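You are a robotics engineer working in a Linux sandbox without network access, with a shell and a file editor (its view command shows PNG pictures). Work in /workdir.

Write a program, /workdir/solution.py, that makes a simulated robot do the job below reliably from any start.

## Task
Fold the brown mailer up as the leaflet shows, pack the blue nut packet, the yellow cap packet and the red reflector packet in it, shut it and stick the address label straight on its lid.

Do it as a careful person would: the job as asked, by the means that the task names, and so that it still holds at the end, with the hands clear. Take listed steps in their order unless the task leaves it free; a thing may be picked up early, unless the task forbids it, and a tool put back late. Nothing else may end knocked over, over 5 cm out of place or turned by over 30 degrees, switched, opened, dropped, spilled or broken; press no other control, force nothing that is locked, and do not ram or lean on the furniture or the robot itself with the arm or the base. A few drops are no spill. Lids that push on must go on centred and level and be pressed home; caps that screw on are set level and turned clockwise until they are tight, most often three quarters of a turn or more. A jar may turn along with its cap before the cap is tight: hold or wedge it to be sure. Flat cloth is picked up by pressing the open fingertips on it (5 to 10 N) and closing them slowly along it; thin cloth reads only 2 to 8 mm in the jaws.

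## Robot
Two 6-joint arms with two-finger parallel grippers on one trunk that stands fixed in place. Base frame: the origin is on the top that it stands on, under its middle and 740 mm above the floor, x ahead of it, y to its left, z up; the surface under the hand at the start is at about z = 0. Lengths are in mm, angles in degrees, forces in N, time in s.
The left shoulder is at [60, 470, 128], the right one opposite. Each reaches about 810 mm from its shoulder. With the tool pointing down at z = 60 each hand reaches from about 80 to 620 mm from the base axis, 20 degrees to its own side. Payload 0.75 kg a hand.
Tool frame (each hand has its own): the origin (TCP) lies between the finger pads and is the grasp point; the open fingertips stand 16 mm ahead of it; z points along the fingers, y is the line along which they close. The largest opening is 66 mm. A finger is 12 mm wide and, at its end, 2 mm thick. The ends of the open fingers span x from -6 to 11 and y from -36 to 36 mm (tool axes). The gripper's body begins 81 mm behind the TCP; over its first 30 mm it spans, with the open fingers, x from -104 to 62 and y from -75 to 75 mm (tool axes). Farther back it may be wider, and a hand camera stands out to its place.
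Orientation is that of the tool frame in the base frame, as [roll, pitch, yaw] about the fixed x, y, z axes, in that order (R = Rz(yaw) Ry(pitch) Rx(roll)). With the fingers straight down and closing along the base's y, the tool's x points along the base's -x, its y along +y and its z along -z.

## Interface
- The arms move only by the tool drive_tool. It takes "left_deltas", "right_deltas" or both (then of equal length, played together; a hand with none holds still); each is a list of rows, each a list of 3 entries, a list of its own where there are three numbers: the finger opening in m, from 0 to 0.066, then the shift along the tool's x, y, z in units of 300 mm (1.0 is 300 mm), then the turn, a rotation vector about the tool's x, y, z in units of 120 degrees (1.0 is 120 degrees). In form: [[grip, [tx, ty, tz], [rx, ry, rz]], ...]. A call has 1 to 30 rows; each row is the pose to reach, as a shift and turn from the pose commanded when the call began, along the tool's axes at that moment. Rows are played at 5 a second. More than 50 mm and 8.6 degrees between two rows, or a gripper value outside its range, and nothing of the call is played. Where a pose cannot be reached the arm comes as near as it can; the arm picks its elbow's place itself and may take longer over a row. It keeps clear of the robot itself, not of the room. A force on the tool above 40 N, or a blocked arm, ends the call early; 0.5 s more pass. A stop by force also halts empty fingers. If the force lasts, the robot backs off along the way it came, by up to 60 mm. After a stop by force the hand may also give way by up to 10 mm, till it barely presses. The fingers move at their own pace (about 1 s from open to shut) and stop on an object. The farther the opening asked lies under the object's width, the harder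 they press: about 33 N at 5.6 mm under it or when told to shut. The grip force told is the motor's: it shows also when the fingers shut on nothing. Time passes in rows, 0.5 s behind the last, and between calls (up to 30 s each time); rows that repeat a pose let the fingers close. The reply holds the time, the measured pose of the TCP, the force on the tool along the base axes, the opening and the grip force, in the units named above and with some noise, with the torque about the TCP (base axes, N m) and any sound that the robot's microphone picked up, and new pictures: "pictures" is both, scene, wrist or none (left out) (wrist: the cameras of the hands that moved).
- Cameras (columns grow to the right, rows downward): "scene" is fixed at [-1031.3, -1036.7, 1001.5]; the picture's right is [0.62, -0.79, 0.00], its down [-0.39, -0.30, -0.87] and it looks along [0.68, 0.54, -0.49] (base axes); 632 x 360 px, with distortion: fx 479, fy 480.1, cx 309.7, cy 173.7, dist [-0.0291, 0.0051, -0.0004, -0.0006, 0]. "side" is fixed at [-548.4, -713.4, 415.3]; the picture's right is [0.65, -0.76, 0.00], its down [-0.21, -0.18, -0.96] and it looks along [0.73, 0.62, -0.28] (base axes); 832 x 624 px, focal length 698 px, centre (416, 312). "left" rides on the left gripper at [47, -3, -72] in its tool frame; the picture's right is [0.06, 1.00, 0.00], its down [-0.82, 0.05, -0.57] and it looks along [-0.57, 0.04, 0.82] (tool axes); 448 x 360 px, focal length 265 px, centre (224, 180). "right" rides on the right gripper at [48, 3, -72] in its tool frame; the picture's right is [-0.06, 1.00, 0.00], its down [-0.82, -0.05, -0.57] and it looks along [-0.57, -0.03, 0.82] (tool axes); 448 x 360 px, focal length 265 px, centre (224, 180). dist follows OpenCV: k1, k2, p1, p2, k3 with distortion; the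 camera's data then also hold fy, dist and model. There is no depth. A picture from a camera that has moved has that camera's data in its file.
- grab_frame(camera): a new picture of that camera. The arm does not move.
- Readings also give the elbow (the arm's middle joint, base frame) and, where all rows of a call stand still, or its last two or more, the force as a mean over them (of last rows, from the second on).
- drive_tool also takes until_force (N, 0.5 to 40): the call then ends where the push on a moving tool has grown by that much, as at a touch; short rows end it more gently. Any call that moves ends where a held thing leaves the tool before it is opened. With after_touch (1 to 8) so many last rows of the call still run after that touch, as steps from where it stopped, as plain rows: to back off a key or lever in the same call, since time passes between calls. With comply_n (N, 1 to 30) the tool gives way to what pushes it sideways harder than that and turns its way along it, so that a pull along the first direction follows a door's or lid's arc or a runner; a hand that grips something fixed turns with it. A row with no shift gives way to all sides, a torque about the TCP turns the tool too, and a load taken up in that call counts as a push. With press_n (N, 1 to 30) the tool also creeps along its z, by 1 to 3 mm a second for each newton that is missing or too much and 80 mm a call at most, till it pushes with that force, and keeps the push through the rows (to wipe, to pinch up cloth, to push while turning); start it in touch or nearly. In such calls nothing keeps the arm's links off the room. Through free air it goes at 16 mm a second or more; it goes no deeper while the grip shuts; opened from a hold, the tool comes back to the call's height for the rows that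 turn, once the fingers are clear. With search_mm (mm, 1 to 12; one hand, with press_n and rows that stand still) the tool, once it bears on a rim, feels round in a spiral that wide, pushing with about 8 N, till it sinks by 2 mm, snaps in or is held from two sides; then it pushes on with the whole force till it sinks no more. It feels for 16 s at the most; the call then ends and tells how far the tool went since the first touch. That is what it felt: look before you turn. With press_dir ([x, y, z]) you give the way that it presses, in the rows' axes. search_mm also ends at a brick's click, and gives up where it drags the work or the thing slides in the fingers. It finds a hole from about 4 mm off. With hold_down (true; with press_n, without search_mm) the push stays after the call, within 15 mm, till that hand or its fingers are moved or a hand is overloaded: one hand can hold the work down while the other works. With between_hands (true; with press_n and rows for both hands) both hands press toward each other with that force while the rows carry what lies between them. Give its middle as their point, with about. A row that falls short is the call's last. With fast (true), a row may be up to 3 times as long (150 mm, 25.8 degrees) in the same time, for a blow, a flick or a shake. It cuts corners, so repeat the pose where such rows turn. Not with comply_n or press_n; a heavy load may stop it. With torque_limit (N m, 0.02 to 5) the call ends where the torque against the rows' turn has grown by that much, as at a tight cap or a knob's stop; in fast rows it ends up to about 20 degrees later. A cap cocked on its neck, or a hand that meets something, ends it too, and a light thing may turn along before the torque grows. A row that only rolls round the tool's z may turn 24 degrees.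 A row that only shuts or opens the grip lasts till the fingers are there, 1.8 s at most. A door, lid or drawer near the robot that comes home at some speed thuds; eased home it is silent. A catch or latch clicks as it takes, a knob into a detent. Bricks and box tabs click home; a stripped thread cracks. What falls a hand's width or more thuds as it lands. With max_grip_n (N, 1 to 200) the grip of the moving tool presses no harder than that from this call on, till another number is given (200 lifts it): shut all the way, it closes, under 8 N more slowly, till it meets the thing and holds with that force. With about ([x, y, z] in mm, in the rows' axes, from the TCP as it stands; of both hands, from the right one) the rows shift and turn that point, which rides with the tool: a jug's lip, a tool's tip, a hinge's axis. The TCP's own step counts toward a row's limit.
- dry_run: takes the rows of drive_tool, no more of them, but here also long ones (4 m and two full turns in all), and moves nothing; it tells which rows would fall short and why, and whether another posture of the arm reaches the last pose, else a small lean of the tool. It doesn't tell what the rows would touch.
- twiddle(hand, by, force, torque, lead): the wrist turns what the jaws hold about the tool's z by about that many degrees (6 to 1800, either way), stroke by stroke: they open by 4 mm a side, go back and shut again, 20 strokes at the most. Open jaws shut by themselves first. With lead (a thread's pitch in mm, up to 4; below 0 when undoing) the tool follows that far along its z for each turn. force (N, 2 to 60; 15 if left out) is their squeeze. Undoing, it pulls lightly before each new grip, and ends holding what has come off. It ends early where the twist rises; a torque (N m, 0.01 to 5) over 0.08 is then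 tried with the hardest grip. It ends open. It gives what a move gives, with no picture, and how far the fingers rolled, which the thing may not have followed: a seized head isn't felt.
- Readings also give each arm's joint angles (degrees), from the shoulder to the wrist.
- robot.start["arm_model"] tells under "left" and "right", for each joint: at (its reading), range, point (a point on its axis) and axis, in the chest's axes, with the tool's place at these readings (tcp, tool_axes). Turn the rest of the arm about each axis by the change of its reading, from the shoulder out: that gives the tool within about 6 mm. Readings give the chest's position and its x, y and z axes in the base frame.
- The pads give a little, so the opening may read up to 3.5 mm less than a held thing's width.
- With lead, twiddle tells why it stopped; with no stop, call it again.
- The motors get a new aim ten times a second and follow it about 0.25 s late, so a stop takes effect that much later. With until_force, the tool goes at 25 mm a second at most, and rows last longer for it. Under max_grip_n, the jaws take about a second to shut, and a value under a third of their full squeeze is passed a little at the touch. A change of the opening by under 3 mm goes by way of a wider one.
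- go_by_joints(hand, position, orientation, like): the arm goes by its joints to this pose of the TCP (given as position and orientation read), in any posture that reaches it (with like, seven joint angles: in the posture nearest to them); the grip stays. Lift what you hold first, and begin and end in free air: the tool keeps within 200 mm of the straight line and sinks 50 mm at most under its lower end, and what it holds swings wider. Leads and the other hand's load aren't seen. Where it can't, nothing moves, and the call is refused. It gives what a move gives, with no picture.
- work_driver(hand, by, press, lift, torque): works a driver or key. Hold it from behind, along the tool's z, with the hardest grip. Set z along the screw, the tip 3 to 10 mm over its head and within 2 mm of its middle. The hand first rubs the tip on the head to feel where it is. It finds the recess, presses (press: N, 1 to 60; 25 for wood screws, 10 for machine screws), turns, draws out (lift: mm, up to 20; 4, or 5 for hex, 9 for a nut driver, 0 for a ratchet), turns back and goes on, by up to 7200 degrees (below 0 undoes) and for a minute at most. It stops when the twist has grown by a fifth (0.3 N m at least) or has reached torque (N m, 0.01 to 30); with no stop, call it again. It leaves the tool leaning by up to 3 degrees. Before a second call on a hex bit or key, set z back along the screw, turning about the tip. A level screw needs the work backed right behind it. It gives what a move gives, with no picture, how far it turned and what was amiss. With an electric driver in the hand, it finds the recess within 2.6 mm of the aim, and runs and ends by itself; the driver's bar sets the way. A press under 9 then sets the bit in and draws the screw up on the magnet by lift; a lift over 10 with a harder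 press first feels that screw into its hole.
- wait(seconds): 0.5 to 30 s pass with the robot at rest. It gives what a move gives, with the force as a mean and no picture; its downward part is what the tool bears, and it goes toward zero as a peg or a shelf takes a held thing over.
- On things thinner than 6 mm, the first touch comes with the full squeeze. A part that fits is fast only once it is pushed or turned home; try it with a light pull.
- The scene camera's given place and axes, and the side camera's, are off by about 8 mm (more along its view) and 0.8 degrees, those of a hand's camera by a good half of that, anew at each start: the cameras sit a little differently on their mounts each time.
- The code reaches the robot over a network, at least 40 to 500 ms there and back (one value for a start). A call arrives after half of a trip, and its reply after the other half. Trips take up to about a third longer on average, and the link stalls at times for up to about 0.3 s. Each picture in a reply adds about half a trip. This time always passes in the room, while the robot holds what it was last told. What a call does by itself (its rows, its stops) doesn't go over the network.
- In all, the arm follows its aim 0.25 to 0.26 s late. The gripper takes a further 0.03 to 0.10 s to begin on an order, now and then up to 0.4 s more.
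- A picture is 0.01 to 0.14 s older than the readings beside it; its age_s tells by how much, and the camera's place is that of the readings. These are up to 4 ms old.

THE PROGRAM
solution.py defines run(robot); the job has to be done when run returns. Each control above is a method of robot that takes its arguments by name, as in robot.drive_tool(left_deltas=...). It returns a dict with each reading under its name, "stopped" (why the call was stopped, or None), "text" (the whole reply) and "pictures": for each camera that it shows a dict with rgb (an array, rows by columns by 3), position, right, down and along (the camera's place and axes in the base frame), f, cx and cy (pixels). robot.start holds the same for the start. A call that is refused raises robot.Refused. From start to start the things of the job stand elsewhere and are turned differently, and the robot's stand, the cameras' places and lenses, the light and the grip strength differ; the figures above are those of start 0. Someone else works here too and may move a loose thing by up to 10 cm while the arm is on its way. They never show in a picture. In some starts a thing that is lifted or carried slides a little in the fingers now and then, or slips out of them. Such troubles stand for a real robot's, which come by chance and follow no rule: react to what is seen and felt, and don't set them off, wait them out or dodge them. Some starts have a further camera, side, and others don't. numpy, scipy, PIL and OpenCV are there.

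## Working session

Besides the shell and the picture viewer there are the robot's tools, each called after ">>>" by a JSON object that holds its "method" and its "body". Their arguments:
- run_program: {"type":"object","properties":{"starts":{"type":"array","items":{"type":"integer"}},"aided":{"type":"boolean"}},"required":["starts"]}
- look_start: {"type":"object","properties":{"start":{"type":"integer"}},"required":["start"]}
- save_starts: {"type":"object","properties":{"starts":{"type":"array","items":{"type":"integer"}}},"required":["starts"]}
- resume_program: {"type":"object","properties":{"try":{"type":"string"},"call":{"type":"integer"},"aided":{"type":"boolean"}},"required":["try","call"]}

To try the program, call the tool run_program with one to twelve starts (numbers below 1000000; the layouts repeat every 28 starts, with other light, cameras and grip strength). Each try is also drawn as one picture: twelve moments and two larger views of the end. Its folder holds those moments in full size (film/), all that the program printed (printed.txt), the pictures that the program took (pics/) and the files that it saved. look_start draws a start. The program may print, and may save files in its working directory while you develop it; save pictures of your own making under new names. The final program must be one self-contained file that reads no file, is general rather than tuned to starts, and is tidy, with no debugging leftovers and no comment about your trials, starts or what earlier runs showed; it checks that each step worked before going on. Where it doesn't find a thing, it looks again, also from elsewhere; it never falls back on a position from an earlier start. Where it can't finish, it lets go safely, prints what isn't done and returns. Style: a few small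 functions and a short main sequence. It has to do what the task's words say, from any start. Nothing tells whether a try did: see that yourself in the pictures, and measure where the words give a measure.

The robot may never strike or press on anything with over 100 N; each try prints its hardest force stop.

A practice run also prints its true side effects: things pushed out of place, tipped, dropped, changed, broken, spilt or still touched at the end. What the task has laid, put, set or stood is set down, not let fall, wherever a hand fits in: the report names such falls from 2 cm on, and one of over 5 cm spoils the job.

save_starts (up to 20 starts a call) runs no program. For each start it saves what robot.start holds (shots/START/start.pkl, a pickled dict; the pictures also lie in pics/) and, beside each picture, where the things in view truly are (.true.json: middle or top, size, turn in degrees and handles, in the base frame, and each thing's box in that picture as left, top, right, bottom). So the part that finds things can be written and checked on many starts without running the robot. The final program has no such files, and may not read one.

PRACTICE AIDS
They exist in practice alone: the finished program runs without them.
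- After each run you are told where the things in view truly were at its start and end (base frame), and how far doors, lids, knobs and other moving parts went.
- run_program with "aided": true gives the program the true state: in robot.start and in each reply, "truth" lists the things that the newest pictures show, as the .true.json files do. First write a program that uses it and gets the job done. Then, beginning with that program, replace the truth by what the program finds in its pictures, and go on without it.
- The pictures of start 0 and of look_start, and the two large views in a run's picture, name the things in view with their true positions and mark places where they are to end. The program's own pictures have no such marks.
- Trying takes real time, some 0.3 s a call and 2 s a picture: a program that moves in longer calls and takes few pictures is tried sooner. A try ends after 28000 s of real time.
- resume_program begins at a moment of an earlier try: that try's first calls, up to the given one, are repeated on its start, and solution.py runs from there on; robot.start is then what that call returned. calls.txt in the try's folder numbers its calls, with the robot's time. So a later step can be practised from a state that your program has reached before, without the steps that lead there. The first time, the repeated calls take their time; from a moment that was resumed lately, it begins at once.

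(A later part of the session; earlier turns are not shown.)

>>> {"method": "run_program", "body": {"starts": [165,166,167,168,169,170,171,172,173,174,175,176], "aided": false}}

```text
start 165: the program ran to its end; ended at 1022 s after 459 calls; force stops 0; side effects: none; picture: runs/061_start165/film.png
truly, at the start (base frame, mm): brown mailer middle [108.0, 187.0, 2.0], turned -127.0 degrees; blue nut packet middle [31.0, -138.0, 20.0], turned -1.0 degrees; brown mailer inside top [111.0, 185.0, 3.0], turned -127.0 degrees; yellow cap packet middle [38.0, -217.0, 20.0], turned 3.0 degrees; red reflector packet middle [132.0, -175.0, 20.0], turned -87.0 degrees; address label middle [230.0, -173.0, 87.0], turned -89.0 degrees; brown mailer tuck flap middle [308.0, 35.0, 2.0], turned to -0.0 degrees (shut 90.0, open 0.0); label feeder middle [273.0, -172.0, 49.0], turned -89.0 degrees; brown mailer lid middle [244.0, 84.0, 2.0], turned to -0.0 degrees (shut 90.0, open 0.0); brown mailer left lid wing middle [310.0, 170.0, 2.0], turned to 0.0 degrees (shut 90.0, open 0.0); mailer leaflet middle [533.0, 185.0, 133.0], turned -100.0 degrees; brown mailer right lid wing middle [179.0, -3.0, 2.0], turned to 0.0 degrees (shut 90.0, open 0.0); brown mailer back wall middle [177.0, 135.0, 2.0], turned to -0.0 degrees (shut 90.0, open 0.0); brown mailer left back ear middle [248.0, 231.0, 2.0], turned to 0.0 degrees (shut 90.0, open 0.0); spares board middle [162.0, -174.0, 6.0], turned -89.0 degrees; brown mailer right back ear middle [103.0, 40.0, 2.0], turned to 0.0 degrees (shut 90.0, open 0.0)
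truly, at the end (base frame, mm): brown mailer middle [271.0, 54.0, 2.0], turned -92.0 degrees; blue nut packet middle [277.0, -8.0, 11.0], turned -180.0 degrees; brown mailer inside top [275.0, 53.0, 3.0], turned -92.0 degrees; yellow cap packet middle [280.0, 105.0, 11.0], turned 179.0 degrees; red reflector packet middle [277.0, 51.0, 11.0], turned -1.0 degrees; address label middle [274.0, 32.0, 60.0], turned -92.0 degrees; brown mailer left wall top middle [275.0, 149.0, 61.0], turned to 83.6 degrees (shut 90.0, open 0.0); label feeder middle [273.0, -172.0, 49.0], turned -89.0 degrees; brown mailer right wall top middle [268.0, -42.0, 61.0], turned to 82.4 degrees (shut 90.0, open 0.0); brown mailer left front ear middle [241.0, 150.0, 32.0], turned to 89.5 degrees (shut 90.0, open 0.0); brown mailer left lid wing middle [279.0, 141.0, 37.0], turned to 89.0 degrees (shut 90.0, open 0.0); brown mailer left outer wall middle [275.0, 152.0, 31.0], turned to 89.5 degrees (shut 90.0, open 0.0); brown mailer left inner wall middle [274.0, 145.0, 32.0], turned to 95.6 degrees (shut 90.0, open 0.0); brown mailer left back ear middle [307.0, 147.0, 31.0], turned to 89.5 degrees (shut 90.0, open 0.0); brown mailer right front ear middle [234.0, -40.0, 32.0], turned to 89.5 degrees (shut 90.0, open 0.0); brown mailer right lid wing middle [272.0, -34.0, 36.0], turned to 89.0 degrees (shut 90.0, open 0.0)
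truly, parts that move: brown mailer tuck flap turns from 90 (shut) to 0 (open) degrees: -0 at the start, -0 to 107.9 on the way, 83.9 at the end; brown mailer lid turns from 90 (shut) to 0 (open) degrees: -0 at the start, -0.1 to 95.1 on the way, 95.1 at the end; brown mailer left lid wing turns from 90 (shut) to 0 (open) degrees: 0 at the start, 0 to 168.5 on the way, 89 at the end; brown mailer right lid wing turns from 90 (shut) to 0 (open) degrees: 0 at the start, 0 to 164.5 on the way, 89 at the end; brown mailer back wall turns from 90 (shut) to 0 (open) degrees: -0 at the start, -0 to 90.8 on the way, 87.3 at the end; brown mailer left back ear turns from 90 (shut) to 0 (open) degrees: 0 at the start, -1.1 to 171.4 on the way, 89.5 at the end; brown mailer right back ear turns from 90 (shut) to 0 (open) degrees: 0 at the start, -4.8 to 164.5 on the way, 89.5 at the end; brown mailer left wall top turns from 90 (shut) to 0 (open) degrees: 0 at the start, 0 to 96.3 on the way, 83.6 at the end
The mailer is packed, shut and labelled.

start 166: the program ran to its end; ended at 1137 s after 471 calls; force stops 0; side effects: none; picture: runs/061_start166/film.png
truly, at the start (base frame, mm): brown mailer middle [104.0, 212.0, 2.0], turned -115.0 degrees; blue nut packet middle [24.0, -176.0, 20.0], turned -4.0 degrees; brown mailer inside top [108.0, 210.0, 3.0], turned -115.0 degrees; yellow cap packet middle [26.0, -257.0, 20.0], turned 0.0 degrees; red reflector packet middle [122.0, -220.0, 20.0], turned -90.0 degrees; address label middle [220.0, -224.0, 87.0], turned -92.0 degrees; brown mailer right lid wing middle [213.0, 41.0, 2.0], turned to 0.0 degrees (shut 90.0, open 0.0); brown mailer tuck flap middle [332.0, 106.0, 2.0], turned to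 -0.0 degrees (shut 90.0, open 0.0); label feeder middle [263.0, -226.0, 49.0], turned -92.0 degrees; brown mailer lid middle [258.0, 140.0, 2.0], turned to -0.0 degrees (shut 90.0, open 0.0); brown mailer right back ear middle [130.0, 68.0, 2.0], turned to 0.0 degrees (shut 90.0, open 0.0); mailer leaflet middle [515.0, 115.0, 133.0], turned -102.0 degrees; brown mailer back wall middle [182.0, 176.0, 2.0], turned to -0.0 degrees (shut 90.0, open 0.0); brown mailer left lid wing middle [305.0, 238.0, 2.0], turned to 0.0 degrees (shut 90.0, open 0.0); spares board middle [152.0, -221.0, 6.0], turned -92.0 degrees; brown mailer right outer wall middle [50.0, 96.0, 2.0], turned to -0.0 degrees (shut 90.0, open 0.0)
truly, at the end (base frame, mm): brown mailer middle [274.0, 53.0, 2.0], turned -93.0 degrees; blue nut packet middle [279.0, -5.0, 11.0], turned -180.0 degrees; brown mailer inside top [278.0, 53.0, 3.0], turned -93.0 degrees; yellow cap packet middle [283.0, 108.0, 11.0], turned 176.0 degrees; red reflector packet middle [280.0, 53.0, 11.0], turned -3.0 degrees; address label middle [275.0, 35.0, 60.0], turned -93.0 degrees; brown mailer left wall top middle [279.0, 148.0, 61.0], turned to 80.9 degrees (shut 90.0, open 0.0); brown mailer right wall top middle [270.0, -42.0, 61.0], turned to 81.4 degrees (shut 90.0, open 0.0); label feeder middle [263.0, -226.0, 49.0], turned -92.0 degrees; brown mailer right front ear middle [236.0, -41.0, 32.0], turned to 89.5 degrees (shut 90.0, open 0.0); brown mailer left front ear middle [245.0, 150.0, 32.0], turned to 89.5 degrees (shut 90.0, open 0.0); brown mailer left lid wing middle [283.0, 140.0, 37.0], turned to 89.0 degrees (shut 90.0, open 0.0); brown mailer right lid wing middle [275.0, -35.0, 36.0], turned to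 89.0 degrees (shut 90.0, open 0.0); brown mailer left outer wall middle [279.0, 151.0, 31.0], turned to 89.6 degrees (shut 90.0, open 0.0); brown mailer right outer wall middle [270.0, -45.0, 31.0], turned to 89.6 degrees (shut 90.0, open 0.0); brown mailer left inner wall middle [278.0, 144.0, 33.0], turned to 98.3 degrees (shut 90.0, open 0.0)
truly, parts that move: brown mailer right lid wing turns from 90 (shut) to 0 (open) degrees: 0 at the start, -0.4 to 163.5 on the way, 89 at the end; brown mailer tuck flap turns from 90 (shut) to 0 (open) degrees: -0 at the start, -0 to 119.7 on the way, 84 at the end; brown mailer lid turns from 90 (shut) to 0 (open) degrees: -0 at the start, -0.1 to 95 on the way, 95 at the end; brown mailer right back ear turns from 90 (shut) to 0 (open) degrees: 0 at the start, -4.4 to 161.5 on the way, 89.5 at the end; brown mailer back wall turns from 90 (shut) to 0 (open) degrees: -0 at the start, -0 to 90.2 on the way, 87.4 at the end; brown mailer left lid wing turns from 90 (shut) to 0 (open) degrees: 0 at the start, 0 to 166.4 on the way, 89 at the end; brown mailer right outer wall turns from 90 (shut) to 0 (open) degrees: -0 at the start, -1.9 to 90.4 on the way, 89.6 at the end; brown mailer left wall top turns from 90 (shut) to 0 (open) degrees: 0 at the start, 0 to 96.3 on the way, 80.9 at the end
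The mailer is packed, shut and labelled.

start 167: the program ran to its end; ended at 1155 s after 562 calls; force stops 0; side effects: none; picture: runs/061_start167/film.png
truly, at the start (base frame, mm): brown mailer middle [58.0, 210.0, 2.0], turned -91.0 degrees; blue nut packet middle [13.0, -183.0, 20.0], turned -7.0 degrees; brown mailer inside top [62.0, 210.0, 3.0], turned -91.0 degrees; yellow cap packet middle [11.0, -263.0, 20.0], turned -3.0 degrees; red reflector packet middle [109.0, -232.0, 20.0], turned -93.0 degrees; address label middle [207.0, -240.0, 87.0], turned -95.0 degrees; brown mailer right lid wing middle [228.0, 99.0, 2.0], turned to 0.0 degrees (shut 90.0, open 0.0); mailer leaflet middle [500.0, 100.0, 133.0], turned -97.0 degrees; brown mailer right back ear middle [141.0, 89.0, 2.0], turned to 0.0 degrees (shut 90.0, open 0.0); label feeder middle [250.0, -244.0, 49.0], turned -95.0 degrees; brown mailer tuck flap middle [309.0, 207.0, 2.0], turned to -0.0 degrees (shut 90.0, open 0.0); brown mailer lid middle [228.0, 208.0, 2.0], turned to -0.0 degrees (shut 90.0, open 0.0); brown mailer right inner wall middle [55.0, 17.0, 2.0], turned to 0.0 degrees (shut 90.0, open 0.0); brown mailer right wall top middle [56.0, 49.0, 2.0], turned to 0.0 degrees (shut 90.0, open 0.0); brown mailer right outer wall middle [56.0, 82.0, 2.0], turned to -0.0 degrees (shut 90.0, open 0.0); brown mailer back wall middle [144.0, 209.0, 2.0], turned to -0.0 degrees (shut 90.0, open 0.0)
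truly, at the end (base frame, mm): brown mailer middle [271.0, 50.0, 2.0], turned -92.0 degrees; blue nut packet middle [276.0, -7.0, 11.0], turned -179.0 degrees; brown mailer inside top [275.0, 50.0, 3.0], turned -92.0 degrees; yellow cap packet middle [281.0, 105.0, 11.0], turned 176.0 degrees; red reflector packet middle [278.0, 50.0, 11.0], turned -2.0 degrees; address label middle [269.0, 33.0, 60.0], turned -92.0 degrees; brown mailer left wall top middle [275.0, 145.0, 61.0], turned to 82.8 degrees (shut 90.0, open 0.0); brown mailer right wall top middle [267.0, -45.0, 61.0], turned to 85.6 degrees (shut 90.0, open 0.0); label feeder middle [250.0, -244.0, 49.0], turned -95.0 degrees; brown mailer left lid wing middle [279.0, 137.0, 37.0], turned to 89.0 degrees (shut 90.0, open 0.0); brown mailer left front ear middle [241.0, 146.0, 32.0], turned to 89.5 degrees (shut 90.0, open 0.0); brown mailer left outer wall middle [275.0, 148.0, 31.0], turned to 89.5 degrees (shut 90.0, open 0.0); brown mailer left inner wall middle [275.0, 141.0, 32.0], turned to 96.4 degrees (shut 90.0, open 0.0); brown mailer left back ear middle [308.0, 143.0, 31.0], turned to 89.5 degrees (shut 90.0, open 0.0); brown mailer right front ear middle [233.0, -44.0, 32.0], turned to 89.5 degrees (shut 90.0, open 0.0); brown mailer right lid wing middle [272.0, -38.0, 36.0], turned to 89.0 degrees (shut 90.0, open 0.0)
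truly, parts that move: brown mailer right lid wing turns from 90 (shut) to 0 (open) degrees: 0 at the start, 0 to 164.2 on the way, 89 at the end; brown mailer right back ear turns from 90 (shut) to 0 (open) degrees: 0 at the start, -4.4 to 161.1 on the way, 89.5 at the end; brown mailer tuck flap turns from 90 (shut) to 0 (open) degrees: -0 at the start, -0 to 119.5 on the way, 83.6 at the end; brown mailer lid turns from 90 (shut) to 0 (open) degrees: -0 at the start, -1.3 to 95.3 on the way, 95.3 at the end; brown mailer right inner wall turns from 90 (shut) to 0 (open) degrees: 0 at the start, 0 to 112 on the way, 93.7 at the end; brown mailer right wall top turns from 90 (shut) to 0 (open) degrees: 0 at the start, -1.1 to 97.9 on the way, 85.6 at the end; brown mailer right outer wall turns from 90 (shut) to 0 (open) degrees: -0 at the start, -5.7 to 90.4 on the way, 89.5 at the end; brown mailer back wall turns from 90 (shut) to 0 (open) degrees: -0 at the start, -0.1 to 90.3 on the way, 87 at the end
front wall: the front flap would not lift
The mailer is packed, shut and labelled.

start 168: the program ran to its end; ended at 1035 s after 491 calls; force stops 0; side effects: none; picture: runs/061_start168/film.png
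truly, at the start (base frame, mm): brown mailer middle [102.0, 191.0, 2.0], turned -83.0 degrees; blue nut packet middle [17.0, -185.0, 20.0], turned 3.0 degrees; brown mailer inside top [106.0, 192.0, 3.0], turned -83.0 degrees; yellow cap packet middle [28.0, -265.0, 20.0], turned 7.0 degrees; red reflector packet middle [120.0, -217.0, 20.0], turned -83.0 degrees; address label middle [217.0, -209.0, 87.0], turned -85.0 degrees; brown mailer right lid wing middle [284.0, 103.0, 2.0], turned to 0.0 degrees (shut 90.0, open 0.0); brown mailer right back ear middle [200.0, 82.0, 2.0], turned to 0.0 degrees (shut 90.0, open 0.0); label feeder middle [260.0, -206.0, 49.0], turned -85.0 degrees; brown mailer right inner wall middle [124.0, -1.0, 2.0], turned to 0.0 degrees (shut 90.0, open 0.0); brown mailer right wall top middle [120.0, 31.0, 2.0], turned to 0.0 degrees (shut 90.0, open 0.0); brown mailer right outer wall middle [116.0, 64.0, 2.0], turned to -0.0 degrees (shut 90.0, open 0.0); mailer leaflet middle [520.0, 153.0, 133.0], turned -94.0 degrees; brown mailer lid middle [271.0, 211.0, 2.0], turned to -0.0 degrees (shut 90.0, open 0.0); brown mailer back wall middle [187.0, 201.0, 2.0], turned to -0.0 degrees (shut 90.0, open 0.0); brown mailer tuck flap middle [351.0, 220.0, 2.0], turned to -0.0 degrees (shut 90.0, open 0.0)
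truly, at the end (base frame, mm): brown mailer middle [275.0, 64.0, 2.0], turned -94.0 degrees; blue nut packet middle [277.0, 4.0, 11.0], turned 178.0 degrees; brown mailer inside top [279.0, 64.0, 3.0], turned -94.0 degrees; yellow cap packet middle [283.0, 116.0, 11.0], turned 174.0 degrees; red reflector packet middle [280.0, 61.0, 11.0], turned -4.0 degrees; address label middle [276.0, 46.0, 60.0], turned -94.0 degrees; brown mailer left wall top middle [282.0, 159.0, 61.0], turned to 80.1 degrees (shut 90.0, open 0.0); brown mailer right wall top middle [269.0, -31.0, 61.0], turned to 79.6 degrees (shut 90.0, open 0.0); label feeder middle [260.0, -206.0, 49.0], turned -85.0 degrees; brown mailer left front ear middle [248.0, 161.0, 32.0], turned to 89.5 degrees (shut 90.0, open 0.0); brown mailer left lid wing middle [287.0, 151.0, 36.0], turned to 89.0 degrees (shut 90.0, open 0.0); brown mailer left outer wall middle [282.0, 162.0, 31.0], turned to 89.6 degrees (shut 90.0, open 0.0); brown mailer right front ear middle [234.0, -29.0, 32.0], turned to 89.5 degrees (shut 90.0, open 0.0); brown mailer left inner wall middle [282.0, 155.0, 33.0], turned to 99.1 degrees (shut 90.0, open 0.0); brown mailer right lid wing middle [274.0, -24.0, 36.0], turned to 89.0 degrees (shut 90.0, open 0.0); brown mailer right outer wall middle [268.0, -34.0, 31.0], turned to 89.6 degrees (shut 90.0, open 0.0)
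truly, parts that move: brown mailer right lid wing turns from 90 (shut) to 0 (open) degrees: 0 at the start, 0 to 163.9 on the way, 89 at the end; brown mailer right back ear turns from 90 (shut) to 0 (open) degrees: 0 at the start, -5.1 to 163.6 on the way, 89.5 at the end; brown mailer right inner wall turns from 90 (shut) to 0 (open) degrees: 0 at the start, 0 to 115.1 on the way, 99.6 at the end; brown mailer right wall top turns from 90 (shut) to 0 (open) degrees: 0 at the start, -1.2 to 92.7 on the way, 79.6 at the end; brown mailer right outer wall turns from 90 (shut) to 0 (open) degrees: -0 at the start, -8.2 to 90.4 on the way, 89.6 at the end; brown mailer lid turns from 90 (shut) to 0 (open) degrees: -0 at the start, -0.1 to 95.5 on the way, 95.5 at the end; brown mailer back wall turns from 90 (shut) to 0 (open) degrees: -0 at the start, -0.1 to 91.5 on the way, 86.9 at the end; brown mailer tuck flap turns from 90 (shut) to 0 (open) degrees: -0 at the start, -0 to 118.9 on the way, 83.5 at the end
The mailer is packed, shut and labelled.

start 169: the program ran to its end; ended at 1031 s after 475 calls; force stops 0; side effects: none; picture: runs/061_start169/film.png
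truly, at the start (base frame, mm): brown mailer middle [115.0, 213.0, 2.0], turned -82.0 degrees; blue nut packet middle [14.0, -118.0, 20.0], turned -3.0 degrees; brown mailer inside top [119.0, 214.0, 3.0], turned -82.0 degrees; yellow cap packet middle [17.0, -198.0, 20.0], turned 1.0 degrees; red reflector packet middle [113.0, -160.0, 20.0], turned -89.0 degrees; address label middle [211.0, -163.0, 87.0], turned -91.0 degrees; label feeder middle [254.0, -164.0, 49.0], turned -91.0 degrees; mailer leaflet middle [502.0, 170.0, 133.0], turned -89.0 degrees; brown mailer right lid wing middle [300.0, 130.0, 2.0], turned to 0.0 degrees (shut 90.0, open 0.0); spares board middle [143.0, -161.0, 6.0], turned -91.0 degrees; brown mailer lid middle [283.0, 238.0, 2.0], turned to -0.0 degrees (shut 90.0, open 0.0); brown mailer tuck flap middle [363.0, 249.0, 2.0], turned to -0.0 degrees (shut 90.0, open 0.0); brown mailer right back ear middle [216.0, 107.0, 2.0], turned to 0.0 degrees (shut 90.0, open 0.0); brown mailer back wall middle [200.0, 225.0, 2.0], turned to -0.0 degrees (shut 90.0, open 0.0); brown mailer right inner wall middle [142.0, 22.0, 2.0], turned to 0.0 degrees (shut 90.0, open 0.0); brown mailer right outer wall middle [133.0, 86.0, 2.0], turned to -0.0 degrees (shut 90.0, open 0.0)
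truly, at the end (base frame, mm): brown mailer middle [280.0, 57.0, 2.0], turned -92.0 degrees; blue nut packet middle [278.0, -1.0, 11.0], turned 180.0 degrees; brown mailer inside top [284.0, 57.0, 3.0], turned -92.0 degrees; yellow cap packet middle [288.0, 110.0, 11.0], turned 174.0 degrees; red reflector packet middle [283.0, 57.0, 11.0], turned -1.0 degrees; address label middle [275.0, 40.0, 60.0], turned -92.0 degrees; brown mailer left wall top middle [283.0, 152.0, 61.0], turned to 80.0 degrees (shut 90.0, open 0.0); label feeder middle [254.0, -164.0, 49.0], turned -91.0 degrees; brown mailer right wall top middle [276.0, -38.0, 61.0], turned to 84.1 degrees (shut 90.0, open 0.0); brown mailer left front ear middle [249.0, 153.0, 32.0], turned to 89.5 degrees (shut 90.0, open 0.0); brown mailer left lid wing middle [287.0, 144.0, 37.0], turned to 89.0 degrees (shut 90.0, open 0.0); brown mailer left outer wall middle [283.0, 155.0, 31.0], turned to 89.6 degrees (shut 90.0, open 0.0); brown mailer left inner wall middle [283.0, 148.0, 33.0], turned to 99.2 degrees (shut 90.0, open 0.0); brown mailer right front ear middle [242.0, -37.0, 32.0], turned to 89.4 degrees (shut 90.0, open 0.0); brown mailer right lid wing middle [280.0, -31.0, 37.0], turned to 89.0 degrees (shut 90.0, open 0.0); brown mailer right outer wall middle [276.0, -42.0, 31.0], turned to 89.5 degrees (shut 90.0, open 0.0)
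truly, parts that move: brown mailer right lid wing turns from 90 (shut) to 0 (open) degrees: 0 at the start, 0 to 162.4 on the way, 89 at the end; brown mailer lid turns from 90 (shut) to 0 (open) degrees: -0 at the start, -0.1 to 94.5 on the way, 94.5 at the end; brown mailer tuck flap turns from 90 (shut) to 0 (open) degrees: -0 at the start, -0 to 115.7 on the way, 84.5 at the end; brown mailer right back ear turns from 90 (shut) to 0 (open) degrees: 0 at the start, -4.6 to 159.7 on the way, 89.5 at the end; brown mailer back wall turns from 90 (shut) to 0 (open) degrees: -0 at the start, -0 to 89.9 on the way, 87.9 at the end; brown mailer right inner wall turns from 90 (shut) to 0 (open) degrees: 0 at the start, 0 to 116.8 on the way, 95.2 at the end; brown mailer right outer wall turns from 90 (shut) to 0 (open) degrees: -0 at the start, -6.3 to 90.4 on the way, 89.5 at the end; brown mailer left back ear turns from 90 (shut) to 0 (open) degrees: 0 at the start, -1.2 to 172 on the way, 89.5 at the end
yellow packet: stopped in row 3 (right hand): the held thing left the tool; the commanded pose is now the measured one
The mailer is packed, shut and labelled.

start 170: the program ran to its end; ended at 1114 s after 515 calls; force stops 0; side effects: none; picture: runs/061_start170/film.png
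truly, at the start (base frame, mm): brown mailer middle [106.0, 217.0, 2.0], turned -89.0 degrees; blue nut packet middle [33.0, -126.0, 20.0], turned -6.0 degrees; brown mailer inside top [110.0, 217.0, 3.0], turned -89.0 degrees; yellow cap packet middle [33.0, -206.0, 20.0], turned -2.0 degrees; red reflector packet middle [130.0, -173.0, 20.0], turned -92.0 degrees; address label middle [228.0, -180.0, 87.0], turned -94.0 degrees; label feeder middle [271.0, -183.0, 49.0], turned -94.0 degrees; mailer leaflet middle [489.0, 218.0, 133.0], turned -84.0 degrees; brown mailer right lid wing middle [279.0, 112.0, 2.0], turned to 0.0 degrees (shut 90.0, open 0.0); brown mailer tuck flap middle [357.0, 222.0, 2.0], turned to -0.0 degrees (shut 90.0, open 0.0); brown mailer lid middle [276.0, 220.0, 2.0], turned to -0.0 degrees (shut 90.0, open 0.0); brown mailer right back ear middle [192.0, 99.0, 2.0], turned to 0.0 degrees (shut 90.0, open 0.0); brown mailer back wall middle [192.0, 219.0, 2.0], turned to -0.0 degrees (shut 90.0, open 0.0); spares board middle [160.0, -175.0, 6.0], turned -94.0 degrees; brown mailer left lid wing middle [275.0, 329.0, 2.0], turned to 0.0 degrees (shut 90.0, open 0.0); brown mailer right outer wall middle [108.0, 89.0, 2.0], turned to -0.0 degrees (shut 90.0, open 0.0)
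truly, at the end (base frame, mm): brown mailer middle [272.0, 54.0, 2.0], turned -92.0 degrees; blue nut packet middle [276.0, -3.0, 11.0], turned 178.0 degrees; brown mailer inside top [276.0, 54.0, 3.0], turned -92.0 degrees; yellow cap packet middle [280.0, 108.0, 11.0], turned 178.0 degrees; red reflector packet middle [278.0, 53.0, 11.0], turned -2.0 degrees; address label middle [274.0, 37.0, 60.0], turned -92.0 degrees; brown mailer left wall top middle [276.0, 150.0, 61.0], turned to 80.4 degrees (shut 90.0, open 0.0); label feeder middle [271.0, -183.0, 49.0], turned -94.0 degrees; brown mailer left lid wing middle [278.0, 142.0, 37.0], turned to 89.0 degrees (shut 90.0, open 0.0); brown mailer left front ear middle [241.0, 151.0, 32.0], turned to 89.5 degrees (shut 90.0, open 0.0); brown mailer left outer wall middle [276.0, 153.0, 31.0], turned to 89.6 degrees (shut 90.0, open 0.0); brown mailer left inner wall middle [276.0, 146.0, 33.0], turned to 98.8 degrees (shut 90.0, open 0.0); brown mailer right wall top middle [269.0, -41.0, 61.0], turned to 79.0 degrees (shut 90.0, open 0.0); brown mailer left back ear middle [308.0, 148.0, 30.0], turned to 89.5 degrees (shut 90.0, open 0.0); brown mailer lid middle [274.0, 54.0, 58.0], turned to 92.9 degrees (shut 90.0, open 0.0); brown mailer right front ear middle [234.0, -39.0, 32.0], turned to 89.5 degrees (shut 90.0, open 0.0)
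truly, parts that move: brown mailer right lid wing turns from 90 (shut) to 0 (open) degrees: 0 at the start, 0 to 164.7 on the way, 89 at the end; brown mailer tuck flap turns from 90 (shut) to 0 (open) degrees: -0 at the start, -0 to 126.8 on the way, 86.4 at the end; brown mailer lid turns from 90 (shut) to 0 (open) degrees: -0 at the start, -0.1 to 92.9 on the way, 92.9 at the end; brown mailer right back ear turns from 90 (shut) to 0 (open) degrees: 0 at the start, -4.6 to 162.4 on the way, 89.5 at the end; brown mailer back wall turns from 90 (shut) to 0 (open) degrees: -0 at the start, -0 to 90.4 on the way, 89.5 at the end; brown mailer left lid wing turns from 90 (shut) to 0 (open) degrees: 0 at the start, -0.3 to 163.3 on the way, 89 at the end; brown mailer right outer wall turns from 90 (shut) to 0 (open) degrees: -0 at the start, -7.1 to 90.4 on the way, 89.6 at the end; brown mailer left back ear turns from 90 (shut) to 0 (open) degrees: 0 at the start, -1.1 to 172 on the way, 89.5 at the end
front wall: stopped in row 14 (left hand): the held thing left the tool; the commanded pose is now the measured one
front wall: the fingers shut on nothing
The mailer is packed, shut and labelled.

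start 171: the program ran to its end; ended at 1059 s after 457 calls; force stops 0; side effects: none; picture: runs/061_start171/film.png
truly, at the start (base frame, mm): brown mailer middle [120.0, 162.0, 2.0], turned -72.0 degrees; blue nut packet middle [72.0, -148.0, 20.0], turned -20.0 degrees; brown mailer inside top [124.0, 163.0, 3.0], turned -72.0 degrees; yellow cap packet middle [52.0, -226.0, 20.0], turned -16.0 degrees; red reflector packet middle [155.0, -217.0, 20.0], turned -106.0 degrees; address label middle [248.0, -247.0, 87.0], turned -108.0 degrees; yellow cloth middle [376.0, 582.0, 18.0], its own corners [[260.0, 544.0, 1.0], [351.0, 577.0, 1.0], [494.0, 677.0, 1.0], [386.0, 536.0, 55.0]], 21% lying open; label feeder middle [289.0, -261.0, 49.0], turned -108.0 degrees; brown mailer left lid wing middle [250.0, 318.0, 2.0], turned to 0.0 degrees (shut 90.0, open 0.0); mailer leaflet middle [516.0, 218.0, 133.0], turned -86.0 degrees; brown mailer tuck flap middle [359.0, 240.0, 2.0], turned to -0.0 degrees (shut 90.0, open 0.0); spares board middle [183.0, -226.0, 6.0], turned -108.0 degrees; brown mailer lid middle [282.0, 215.0, 2.0], turned to -0.0 degrees (shut 90.0, open 0.0); brown mailer left back ear middle [164.0, 302.0, 2.0], turned to 0.0 degrees (shut 90.0, open 0.0); brown mailer right inner wall middle [180.0, -21.0, 2.0], turned to 0.0 degrees (shut 90.0, open 0.0); brown mailer back wall middle [202.0, 189.0, 2.0], turned to -0.0 degrees (shut 90.0, open 0.0)
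truly, at the end (base frame, mm): brown mailer middle [274.0, 56.0, 2.0], turned -92.0 degrees; blue nut packet middle [277.0, 1.0, 11.0], turned 179.0 degrees; brown mailer inside top [278.0, 56.0, 3.0], turned -92.0 degrees; yellow cap packet middle [282.0, 107.0, 11.0], turned 178.0 degrees; red reflector packet middle [279.0, 56.0, 11.0], turned -2.0 degrees; address label middle [274.0, 38.0, 60.0], turned -92.0 degrees; brown mailer left wall top middle [277.0, 152.0, 61.0], turned to 82.8 degrees (shut 90.0, open 0.0); brown mailer right wall top middle [271.0, -39.0, 61.0], turned to 82.9 degrees (shut 90.0, open 0.0); brown mailer left lid wing middle [282.0, 144.0, 37.0], turned to 89.0 degrees (shut 90.0, open 0.0); brown mailer left front ear middle [243.0, 153.0, 32.0], turned to 89.5 degrees (shut 90.0, open 0.0); brown mailer left outer wall middle [277.0, 155.0, 31.0], turned to 89.5 degrees (shut 90.0, open 0.0); brown mailer right front ear middle [237.0, -38.0, 32.0], turned to 89.5 degrees (shut 90.0, open 0.0); brown mailer left inner wall middle [277.0, 148.0, 32.0], turned to 96.4 degrees (shut 90.0, open 0.0); brown mailer right lid wing middle [276.0, -31.0, 36.0], turned to 89.0 degrees (shut 90.0, open 0.0); brown mailer right outer wall middle [271.0, -42.0, 31.0], turned to 89.5 degrees (shut 90.0, open 0.0); brown mailer right inner wall middle [271.0, -35.0, 32.0], turned to 96.4 degrees (shut 90.0, open 0.0)
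truly, parts that move: brown mailer left lid wing turns from 90 (shut) to 0 (open) degrees: 0 at the start, -0.5 to 166.1 on the way, 89 at the end; brown mailer tuck flap turns from 90 (shut) to 0 (open) degrees: -0 at the start, -0 to 118.9 on the way, 83.7 at the end; brown mailer lid turns from 90 (shut) to 0 (open) degrees: -0 at the start, -0.1 to 95.3 on the way, 95.3 at the end; brown mailer left back ear turns from 90 (shut) to 0 (open) degrees: 0 at the start, -1.2 to 170.2 on the way, 89.5 at the end; brown mailer right inner wall turns from 90 (shut) to 0 (open) degrees: 0 at the start, 0 to 116.3 on the way, 96.4 at the end; brown mailer back wall turns from 90 (shut) to 0 (open) degrees: -0 at the start, -0 to 90.2 on the way, 87.1 at the end; brown mailer left outer wall turns from 90 (shut) to 0 (open) degrees: -0 at the start, -0 to 90.4 on the way, 89.5 at the end; brown mailer left wall top turns from 90 (shut) to 0 (open) degrees: 0 at the start, 0 to 96.6 on the way, 82.8 at the end
The mailer is packed, shut and labelled.

start 172: the program ran to its end; ended at 1133 s after 461 calls; force stops 0; side effects: none; picture: runs/061_start172/film.png
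truly, at the start (base frame, mm): brown mailer middle [84.0, 195.0, 2.0], turned -106.0 degrees; blue nut packet middle [33.0, -176.0, 20.0], turned -4.0 degrees; brown mailer inside top [88.0, 194.0, 3.0], turned -106.0 degrees; yellow cap packet middle [35.0, -256.0, 20.0], turned 0.0 degrees; red reflector packet middle [131.0, -219.0, 20.0], turned -90.0 degrees; address label middle [229.0, -222.0, 87.0], turned -92.0 degrees; brown mailer right lid wing middle [219.0, 45.0, 2.0], turned to 0.0 degrees (shut 90.0, open 0.0); brown mailer tuck flap middle [326.0, 128.0, 2.0], turned to -0.0 degrees (shut 90.0, open 0.0); brown mailer lid middle [248.0, 149.0, 2.0], turned to -0.0 degrees (shut 90.0, open 0.0); mailer leaflet middle [503.0, 124.0, 133.0], turned -90.0 degrees; brown mailer right back ear middle [133.0, 57.0, 2.0], turned to 0.0 degrees (shut 90.0, open 0.0); label feeder middle [272.0, -224.0, 49.0], turned -92.0 degrees; brown mailer back wall middle [167.0, 172.0, 2.0], turned to -0.0 degrees (shut 90.0, open 0.0); brown mailer left lid wing middle [278.0, 254.0, 2.0], turned to 0.0 degrees (shut 90.0, open 0.0); brown mailer right outer wall middle [49.0, 72.0, 2.0], turned to -0.0 degrees (shut 90.0, open 0.0); brown mailer right wall top middle [40.0, 41.0, 2.0], turned to 0.0 degrees (shut 90.0, open 0.0)
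truly, at the end (base frame, mm): brown mailer middle [275.0, 45.0, 2.0], turned -92.0 degrees; blue nut packet middle [281.0, -14.0, 11.0], turned -179.0 degrees; brown mailer inside top [279.0, 45.0, 3.0], turned -92.0 degrees; yellow cap packet middle [285.0, 95.0, 11.0], turned 178.0 degrees; red reflector packet middle [282.0, 43.0, 11.0], turned -1.0 degrees; address label middle [277.0, 24.0, 60.0], turned -93.0 degrees; brown mailer left wall top middle [278.0, 140.0, 61.0], turned to 82.2 degrees (shut 90.0, open 0.0); brown mailer right wall top middle [272.0, -51.0, 61.0], turned to 83.0 degrees (shut 90.0, open 0.0); label feeder middle [272.0, -224.0, 49.0], turned -92.0 degrees; brown mailer left lid wing middle [282.0, 132.0, 37.0], turned to 89.0 degrees (shut 90.0, open 0.0); brown mailer left front ear middle [245.0, 141.0, 32.0], turned to 89.5 degrees (shut 90.0, open 0.0); brown mailer left outer wall middle [278.0, 143.0, 31.0], turned to 89.5 degrees (shut 90.0, open 0.0); brown mailer left inner wall middle [278.0, 136.0, 32.0], turned to 97.0 degrees (shut 90.0, open 0.0); brown mailer right front ear middle [238.0, -49.0, 32.0], turned to 89.5 degrees (shut 90.0, open 0.0); brown mailer right lid wing middle [276.0, -43.0, 37.0], turned to 89.0 degrees (shut 90.0, open 0.0); brown mailer left back ear middle [311.0, 139.0, 31.0], turned to 89.5 degrees (shut 90.0, open 0.0)
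truly, parts that move: brown mailer right lid wing turns from 90 (shut) to 0 (open) degrees: 0 at the start, -0.8 to 165.1 on the way, 89 at the end; brown mailer tuck flap turns from 90 (shut) to 0 (open) degrees: -0 at the start, -0 to 111.5 on the way, 84.2 at the end; brown mailer lid turns from 90 (shut) to 0 (open) degrees: -0 at the start, -0 to 94.8 on the way, 94.8 at the end; brown mailer right back ear turns from 90 (shut) to 0 (open) degrees: 0 at the start, -4.4 to 161.6 on the way, 89.5 at the end; brown mailer back wall turns from 90 (shut) to 0 (open) degrees: -0 at the start, -0.1 to 90.2 on the way, 87.6 at the end; brown mailer left lid wing turns from 90 (shut) to 0 (open) degrees: 0 at the start, 0 to 168.3 on the way, 89 at the end; brown mailer right outer wall turns from 90 (shut) to 0 (open) degrees: -0 at the start, -0.4 to 90.4 on the way, 89.5 at the end; brown mailer right wall top turns from 90 (shut) to 0 (open) degrees: 0 at the start, -1.1 to 98.5 on the way, 83 at the end
The mailer is packed, shut and labelled.

start 173: the program ran to its end; ended at 965 s after 449 calls; force stops 0; side effects: none; picture: runs/061_start173/film.png
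truly, at the start (base frame, mm): brown mailer middle [56.0, 177.0, 2.0], turned -97.0 degrees; blue nut packet middle [20.0, -139.0, 20.0], turned -1.0 degrees; brown mailer inside top [60.0, 176.0, 3.0], turned -97.0 degrees; yellow cap packet middle [27.0, -218.0, 20.0], turned 3.0 degrees; red reflector packet middle [121.0, -177.0, 20.0], turned -87.0 degrees; address label middle [219.0, -175.0, 87.0], turned -89.0 degrees; mailer leaflet middle [510.0, 162.0, 133.0], turned -98.0 degrees; brown mailer tuck flap middle [305.0, 146.0, 2.0], turned to -0.0 degrees (shut 90.0, open 0.0); brown mailer right lid wing middle [213.0, 48.0, 2.0], turned to 0.0 degrees (shut 90.0, open 0.0); label feeder middle [262.0, -174.0, 49.0], turned -89.0 degrees; brown mailer lid middle [225.0, 156.0, 2.0], turned to -0.0 degrees (shut 90.0, open 0.0); brown mailer right back ear middle [125.0, 47.0, 2.0], turned to 0.0 degrees (shut 90.0, open 0.0); brown mailer back wall middle [141.0, 166.0, 2.0], turned to -0.0 degrees (shut 90.0, open 0.0); brown mailer left lid wing middle [239.0, 264.0, 2.0], turned to 0.0 degrees (shut 90.0, open 0.0); spares board middle [151.0, -176.0, 6.0], turned -89.0 degrees; brown mailer right outer wall middle [40.0, 49.0, 2.0], turned to -0.0 degrees (shut 90.0, open 0.0)
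truly, at the end (base frame, mm): brown mailer middle [275.0, 39.0, 2.0], turned -94.0 degrees; blue nut packet middle [276.0, -18.0, 11.0], turned 177.0 degrees; brown mailer inside top [279.0, 39.0, 3.0], turned -94.0 degrees; yellow cap packet middle [284.0, 94.0, 11.0], turned 176.0 degrees; red reflector packet middle [280.0, 39.0, 11.0], turned -4.0 degrees; address label middle [273.0, 21.0, 60.0], turned -95.0 degrees; brown mailer left wall top middle [281.0, 134.0, 61.0], turned to 80.1 degrees (shut 90.0, open 0.0); label feeder middle [262.0, -174.0, 49.0], turned -89.0 degrees; brown mailer right wall top middle [268.0, -55.0, 61.0], turned to 78.2 degrees (shut 90.0, open 0.0); brown mailer left front ear middle [247.0, 137.0, 32.0], turned to 89.5 degrees (shut 90.0, open 0.0); brown mailer left lid wing middle [284.0, 126.0, 37.0], turned to 89.0 degrees (shut 90.0, open 0.0); brown mailer left outer wall middle [282.0, 138.0, 31.0], turned to 89.6 degrees (shut 90.0, open 0.0); brown mailer left inner wall middle [281.0, 131.0, 33.0], turned to 99.1 degrees (shut 90.0, open 0.0); brown mailer right front ear middle [234.0, -53.0, 32.0], turned to 89.5 degrees (shut 90.0, open 0.0); brown mailer right lid wing middle [272.0, -48.0, 37.0], turned to 89.0 degrees (shut 90.0, open 0.0); brown mailer right outer wall middle [268.0, -59.0, 31.0], turned to 89.6 degrees (shut 90.0, open 0.0)
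truly, parts that move: brown mailer tuck flap turns from 90 (shut) to 0 (open) degrees: -0 at the start, -0 to 128.2 on the way, 85.1 at the end; brown mailer right lid wing turns from 90 (shut) to 0 (open) degrees: 0 at the start, 0 to 165.3 on the way, 89 at the end; brown mailer lid turns from 90 (shut) to 0 (open) degrees: -0 at the start, -0.1 to 94 on the way, 94 at the end; brown mailer right back ear turns from 90 (shut) to 0 (open) degrees: 0 at the start, -4.7 to 161.6 on the way, 89.5 at the end; brown mailer back wall turns from 90 (shut) to 0 (open) degrees: -0 at the start, -0 to 90.9 on the way, 88.4 at the end; brown mailer left lid wing turns from 90 (shut) to 0 (open) degrees: 0 at the start, -0.9 to 166.4 on the way, 89 at the end; brown mailer right outer wall turns from 90 (shut) to 0 (open) degrees: -0 at the start, -5 to 90.4 on the way, 89.6 at the end; brown mailer left back ear turns from 90 (shut) to 0 (open) degrees: 0 at the start, -1.1 to 171.1 on the way, 89.5 at the end
The mailer is packed, shut and labelled.

start 174: the program ran to its end; ended at 1003 s after 462 calls; force stops 0; side effects: none; picture: runs/061_start174/film.png
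truly, at the start (base frame, mm): brown mailer middle [107.0, 201.0, 2.0], turned -83.0 degrees; blue nut packet middle [62.0, -165.0, 20.0], turned -11.0 degrees; brown mailer inside top [111.0, 202.0, 3.0], turned -83.0 degrees; yellow cap packet middle [55.0, -245.0, 20.0], turned -7.0 degrees; red reflector packet middle [155.0, -220.0, 20.0], turned -97.0 degrees; address label middle [252.0, -235.0, 87.0], turned -99.0 degrees; label feeder middle [294.0, -241.0, 49.0], turned -99.0 degrees; brown mailer right lid wing middle [291.0, 116.0, 2.0], turned to 0.0 degrees (shut 90.0, open 0.0); brown mailer right back ear middle [206.0, 93.0, 2.0], turned to 0.0 degrees (shut 90.0, open 0.0); brown mailer right inner wall middle [132.0, 10.0, 2.0], turned to 0.0 degrees (shut 90.0, open 0.0); brown mailer right wall top middle [127.0, 42.0, 2.0], turned to 0.0 degrees (shut 90.0, open 0.0); brown mailer right outer wall middle [123.0, 75.0, 2.0], turned to -0.0 degrees (shut 90.0, open 0.0); spares board middle [185.0, -224.0, 6.0], turned -99.0 degrees; brown mailer lid middle [276.0, 223.0, 2.0], turned to -0.0 degrees (shut 90.0, open 0.0); brown mailer back wall middle [192.0, 213.0, 2.0], turned to -0.0 degrees (shut 90.0, open 0.0); brown mailer tuck flap middle [356.0, 234.0, 2.0], turned to -0.0 degrees (shut 90.0, open 0.0)
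truly, at the end (base frame, mm): brown mailer middle [277.0, 57.0, 2.0], turned -91.0 degrees; blue nut packet middle [279.0, -1.0, 11.0], turned -180.0 degrees; yellow cap packet middle [282.0, 111.0, 11.0], turned 179.0 degrees; red reflector packet middle [282.0, 57.0, 11.0], turned -1.0 degrees; address label middle [280.0, 38.0, 60.0], turned -91.0 degrees; brown mailer left wall top middle [279.0, 153.0, 61.0], turned to 80.6 degrees (shut 90.0, open 0.0); brown mailer right wall top middle [275.0, -38.0, 61.0], turned to 90.2 degrees (shut 90.0, open 0.0); brown mailer left front ear middle [244.0, 153.0, 32.0], turned to 89.5 degrees (shut 90.0, open 0.0); brown mailer left lid wing middle [282.0, 145.0, 37.0], turned to 89.0 degrees (shut 90.0, open 0.0); brown mailer left outer wall middle [279.0, 156.0, 31.0], turned to 89.6 degrees (shut 90.0, open 0.0); brown mailer left inner wall middle [279.0, 149.0, 33.0], turned to 98.6 degrees (shut 90.0, open 0.0); brown mailer right front ear middle [241.0, -37.0, 32.0], turned to 89.4 degrees (shut 90.0, open 0.0); brown mailer right lid wing middle [279.0, -30.0, 37.0], turned to 89.0 degrees (shut 90.0, open 0.0); brown mailer left back ear middle [311.0, 152.0, 30.0], turned to 89.5 degrees (shut 90.0, open 0.0); brown mailer right outer wall middle [275.0, -41.0, 31.0], turned to 89.5 degrees (shut 90.0, open 0.0); brown mailer right inner wall middle [275.0, -34.0, 32.0], turned to 89.1 degrees (shut 90.0, open 0.0)
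truly, parts that move: brown mailer right lid wing turns from 90 (shut) to 0 (open) degrees: 0 at the start, 0 to 162.5 on the way, 89 at the end; brown mailer right back ear turns from 90 (shut) to 0 (open) degrees: 0 at the start, -4.8 to 162.5 on the way, 89.5 at the end; brown mailer right inner wall turns from 90 (shut) to 0 (open) degrees: 0 at the start, 0 to 114.2 on the way, 89.1 at the end; brown mailer right wall top turns from 90 (shut) to 0 (open) degrees: 0 at the start, -1.1 to 94 on the way, 90.2 at the end; brown mailer right outer wall turns from 90 (shut) to 0 (open) degrees: -0 at the start, -6.8 to 90.4 on the way, 89.5 at the end; brown mailer lid turns from 90 (shut) to 0 (open) degrees: -0 at the start, -0.4 to 94.2 on the way, 94.2 at the end; brown mailer back wall turns from 90 (shut) to 0 (open) degrees: -0 at the start, -0 to 91.1 on the way, 88.2 at the end; brown mailer tuck flap turns from 90 (shut) to 0 (open) degrees: -0 at the start, -0 to 120.9 on the way, 84.9 at the end
The mailer is packed, shut and labelled.

start 175: the program ran to its end; ended at 1023 s after 458 calls; force stops 0; side effects: none; picture: runs/061_start175/film.png
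truly, at the start (base frame, mm): brown mailer middle [76.0, 183.0, 2.0], turned -108.0 degrees; blue nut packet middle [31.0, -175.0, 20.0], turned 4.0 degrees; brown mailer inside top [80.0, 182.0, 3.0], turned -108.0 degrees; yellow cap packet middle [45.0, -254.0, 20.0], turned 8.0 degrees; red reflector packet middle [135.0, -204.0, 20.0], turned -82.0 degrees; address label middle [232.0, -193.0, 87.0], turned -84.0 degrees; brown mailer right lid wing middle [205.0, 27.0, 2.0], turned to 0.0 degrees (shut 90.0, open 0.0); brown mailer tuck flap middle [315.0, 105.0, 2.0], turned to -0.0 degrees (shut 90.0, open 0.0); brown mailer lid middle [238.0, 130.0, 2.0], turned to -0.0 degrees (shut 90.0, open 0.0); label feeder middle [275.0, -188.0, 49.0], turned -84.0 degrees; brown mailer right back ear middle [119.0, 43.0, 2.0], turned to 0.0 degrees (shut 90.0, open 0.0); brown mailer back wall middle [158.0, 157.0, 2.0], turned to -0.0 degrees (shut 90.0, open 0.0); brown mailer left lid wing middle [273.0, 233.0, 2.0], turned to 0.0 degrees (shut 90.0, open 0.0); mailer leaflet middle [527.0, 193.0, 133.0], turned -87.0 degrees; spares board middle [165.0, -200.0, 6.0], turned -84.0 degrees; brown mailer right outer wall middle [36.0, 62.0, 2.0], turned to -0.0 degrees (shut 90.0, open 0.0)
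truly, at the end (base frame, mm): brown mailer middle [273.0, 56.0, 2.0], turned -93.0 degrees; blue nut packet middle [277.0, -2.0, 11.0], turned -179.0 degrees; brown mailer inside top [277.0, 56.0, 3.0], turned -93.0 degrees; yellow cap packet middle [282.0, 115.0, 11.0], turned 178.0 degrees; red reflector packet middle [276.0, 55.0, 11.0], turned -3.0 degrees; address label middle [272.0, 38.0, 60.0], turned -93.0 degrees; brown mailer right wall top middle [268.0, -39.0, 61.0], turned to 79.3 degrees (shut 90.0, open 0.0); brown mailer left wall top middle [278.0, 151.0, 61.0], turned to 79.8 degrees (shut 90.0, open 0.0); label feeder middle [275.0, -188.0, 49.0], turned -84.0 degrees; brown mailer right front ear middle [233.0, -37.0, 32.0], turned to 89.5 degrees (shut 90.0, open 0.0); brown mailer right lid wing middle [271.0, -31.0, 37.0], turned to 89.0 degrees (shut 90.0, open 0.0); brown mailer left front ear middle [244.0, 153.0, 32.0], turned to 89.5 degrees (shut 90.0, open 0.0); brown mailer left lid wing middle [281.0, 143.0, 37.0], turned to 89.0 degrees (shut 90.0, open 0.0); brown mailer right outer wall middle [268.0, -42.0, 31.0], turned to 89.6 degrees (shut 90.0, open 0.0); brown mailer left outer wall middle [279.0, 155.0, 31.0], turned to 89.6 degrees (shut 90.0, open 0.0); brown mailer right inner wall middle [268.0, -35.0, 33.0], turned to 99.9 degrees (shut 90.0, open 0.0)
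truly, parts that move: brown mailer right lid wing turns from 90 (shut) to 0 (open) degrees: 0 at the start, 0 to 165 on the way, 89 at the end; brown mailer tuck flap turns from 90 (shut) to 0 (open) degrees: -0 at the start, -0 to 114.6 on the way, 85.5 at the end; brown mailer lid turns from 90 (shut) to 0 (open) degrees: -0 at the start, -0.1 to 93.6 on the way, 93.6 at the end; brown mailer right back ear turns from 90 (shut) to 0 (open) degrees: 0 at the start, -4.5 to 160.8 on the way, 89.5 at the end; brown mailer back wall turns from 90 (shut) to 0 (open) degrees: -0 at the start, -0 to 90.7 on the way, 88.8 at the end; brown mailer left lid wing turns from 90 (shut) to 0 (open) degrees: 0 at the start, 0 to 166.4 on the way, 89 at the end; brown mailer right outer wall turns from 90 (shut) to 0 (open) degrees: -0 at the start, -5.1 to 90.4 on the way, 89.6 at the end; brown mailer left inner wall turns from 90 (shut) to 0 (open) degrees: 0 at the start, 0 to 119.9 on the way, 99.4 at the end
The mailer is packed, shut and labelled.

start 176: the program ran to its end; ended at 1011 s after 463 calls; force stops 0; side effects: none; picture: runs/061_start176/film.png
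truly, at the start (base frame, mm): brown mailer middle [78.0, 177.0, 2.0], turned -108.0 degrees; blue nut packet middle [37.0, -170.0, 20.0], turned -15.0 degrees; brown mailer inside top [82.0, 176.0, 3.0], turned -108.0 degrees; yellow cap packet middle [24.0, -249.0, 20.0], turned -11.0 degrees; red reflector packet middle [126.0, -231.0, 20.0], turned -101.0 degrees; address label middle [221.0, -253.0, 87.0], turned -103.0 degrees; yellow cloth middle [376.0, 582.0, 18.0], its own corners [[260.0, 544.0, 1.0], [351.0, 577.0, 1.0], [494.0, 676.0, 1.0], [387.0, 536.0, 55.0]], 21% lying open; label feeder middle [263.0, -262.0, 49.0], turned -103.0 degrees; brown mailer left lid wing middle [274.0, 227.0, 2.0], turned to 0.0 degrees (shut 90.0, open 0.0); brown mailer left inner wall middle [137.0, 361.0, 2.0], turned to 0.0 degrees (shut 90.0, open 0.0); brown mailer left back ear middle [195.0, 265.0, 2.0], turned to 0.0 degrees (shut 90.0, open 0.0); brown mailer left wall top middle [127.0, 330.0, 2.0], turned to 0.0 degrees (shut 90.0, open 0.0); brown mailer left outer wall middle [117.0, 299.0, 2.0], turned to -0.0 degrees (shut 90.0, open 0.0); mailer leaflet middle [520.0, 124.0, 133.0], turned -92.0 degrees; spares board middle [155.0, -238.0, 6.0], turned -103.0 degrees; brown mailer tuck flap middle [317.0, 99.0, 2.0], turned to -0.0 degrees (shut 90.0, open 0.0)
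truly, at the end (base frame, mm): brown mailer middle [277.0, 60.0, 2.0], turned -92.0 degrees; blue nut packet middle [280.0, 2.0, 11.0], turned -179.0 degrees; brown mailer inside top [281.0, 60.0, 3.0], turned -92.0 degrees; yellow cap packet middle [286.0, 112.0, 11.0], turned 177.0 degrees; red reflector packet middle [282.0, 60.0, 11.0], turned -1.0 degrees; address label middle [278.0, 42.0, 60.0], turned -92.0 degrees; brown mailer left wall top middle [280.0, 155.0, 61.0], turned to 80.8 degrees (shut 90.0, open 0.0); brown mailer right wall top middle [274.0, -35.0, 61.0], turned to 80.7 degrees (shut 90.0, open 0.0); brown mailer left front ear middle [246.0, 156.0, 32.0], turned to 89.5 degrees (shut 90.0, open 0.0); brown mailer left lid wing middle [282.0, 147.0, 37.0], turned to 89.0 degrees (shut 90.0, open 0.0); brown mailer left outer wall middle [280.0, 158.0, 31.0], turned to 89.6 degrees (shut 90.0, open 0.0); brown mailer left inner wall middle [280.0, 151.0, 33.0], turned to 98.4 degrees (shut 90.0, open 0.0); brown mailer left back ear middle [312.0, 154.0, 30.0], turned to 89.5 degrees (shut 90.0, open 0.0); brown mailer right front ear middle [239.0, -34.0, 32.0], turned to 89.5 degrees (shut 90.0, open 0.0); brown mailer right lid wing middle [277.0, -28.0, 37.0], turned to 89.0 degrees (shut 90.0, open 0.0); brown mailer right outer wall middle [274.0, -39.0, 31.0], turned to 89.6 degrees (shut 90.0, open 0.0)
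truly, parts that move: brown mailer left lid wing turns from 90 (shut) to 0 (open) degrees: 0 at the start, 0 to 168.4 on the way, 89 at the end; brown mailer left inner wall turns from 90 (shut) to 0 (open) degrees: 0 at the start, 0 to 117.5 on the way, 98.4 at the end; brown mailer left back ear turns from 90 (shut) to 0 (open) degrees: 0 at the start, -1.2 to 171.3 on the way, 89.5 at the end; brown mailer left wall top turns from 90 (shut) to 0 (open) degrees: 0 at the start, 0 to 93.6 on the way, 80.8 at the end; brown mailer left outer wall turns from 90 (shut) to 0 (open) degrees: -0 at the start, -0 to 90.4 on the way, 89.6 at the end; brown mailer tuck flap turns from 90 (shut) to 0 (open) degrees: -0 at the start, -0 to 128.3 on the way, 85.8 at the end; brown mailer left front ear turns from 90 (shut) to 0 (open) degrees: -0 at the start, -28.2 to 165.1 on the way, 89.5 at the end; brown mailer back wall turns from 90 (shut) to 0 (open) degrees: -0 at the start, -0 to 90.9 on the way, 89.1 at the end
The mailer is packed, shut and labelled.
```

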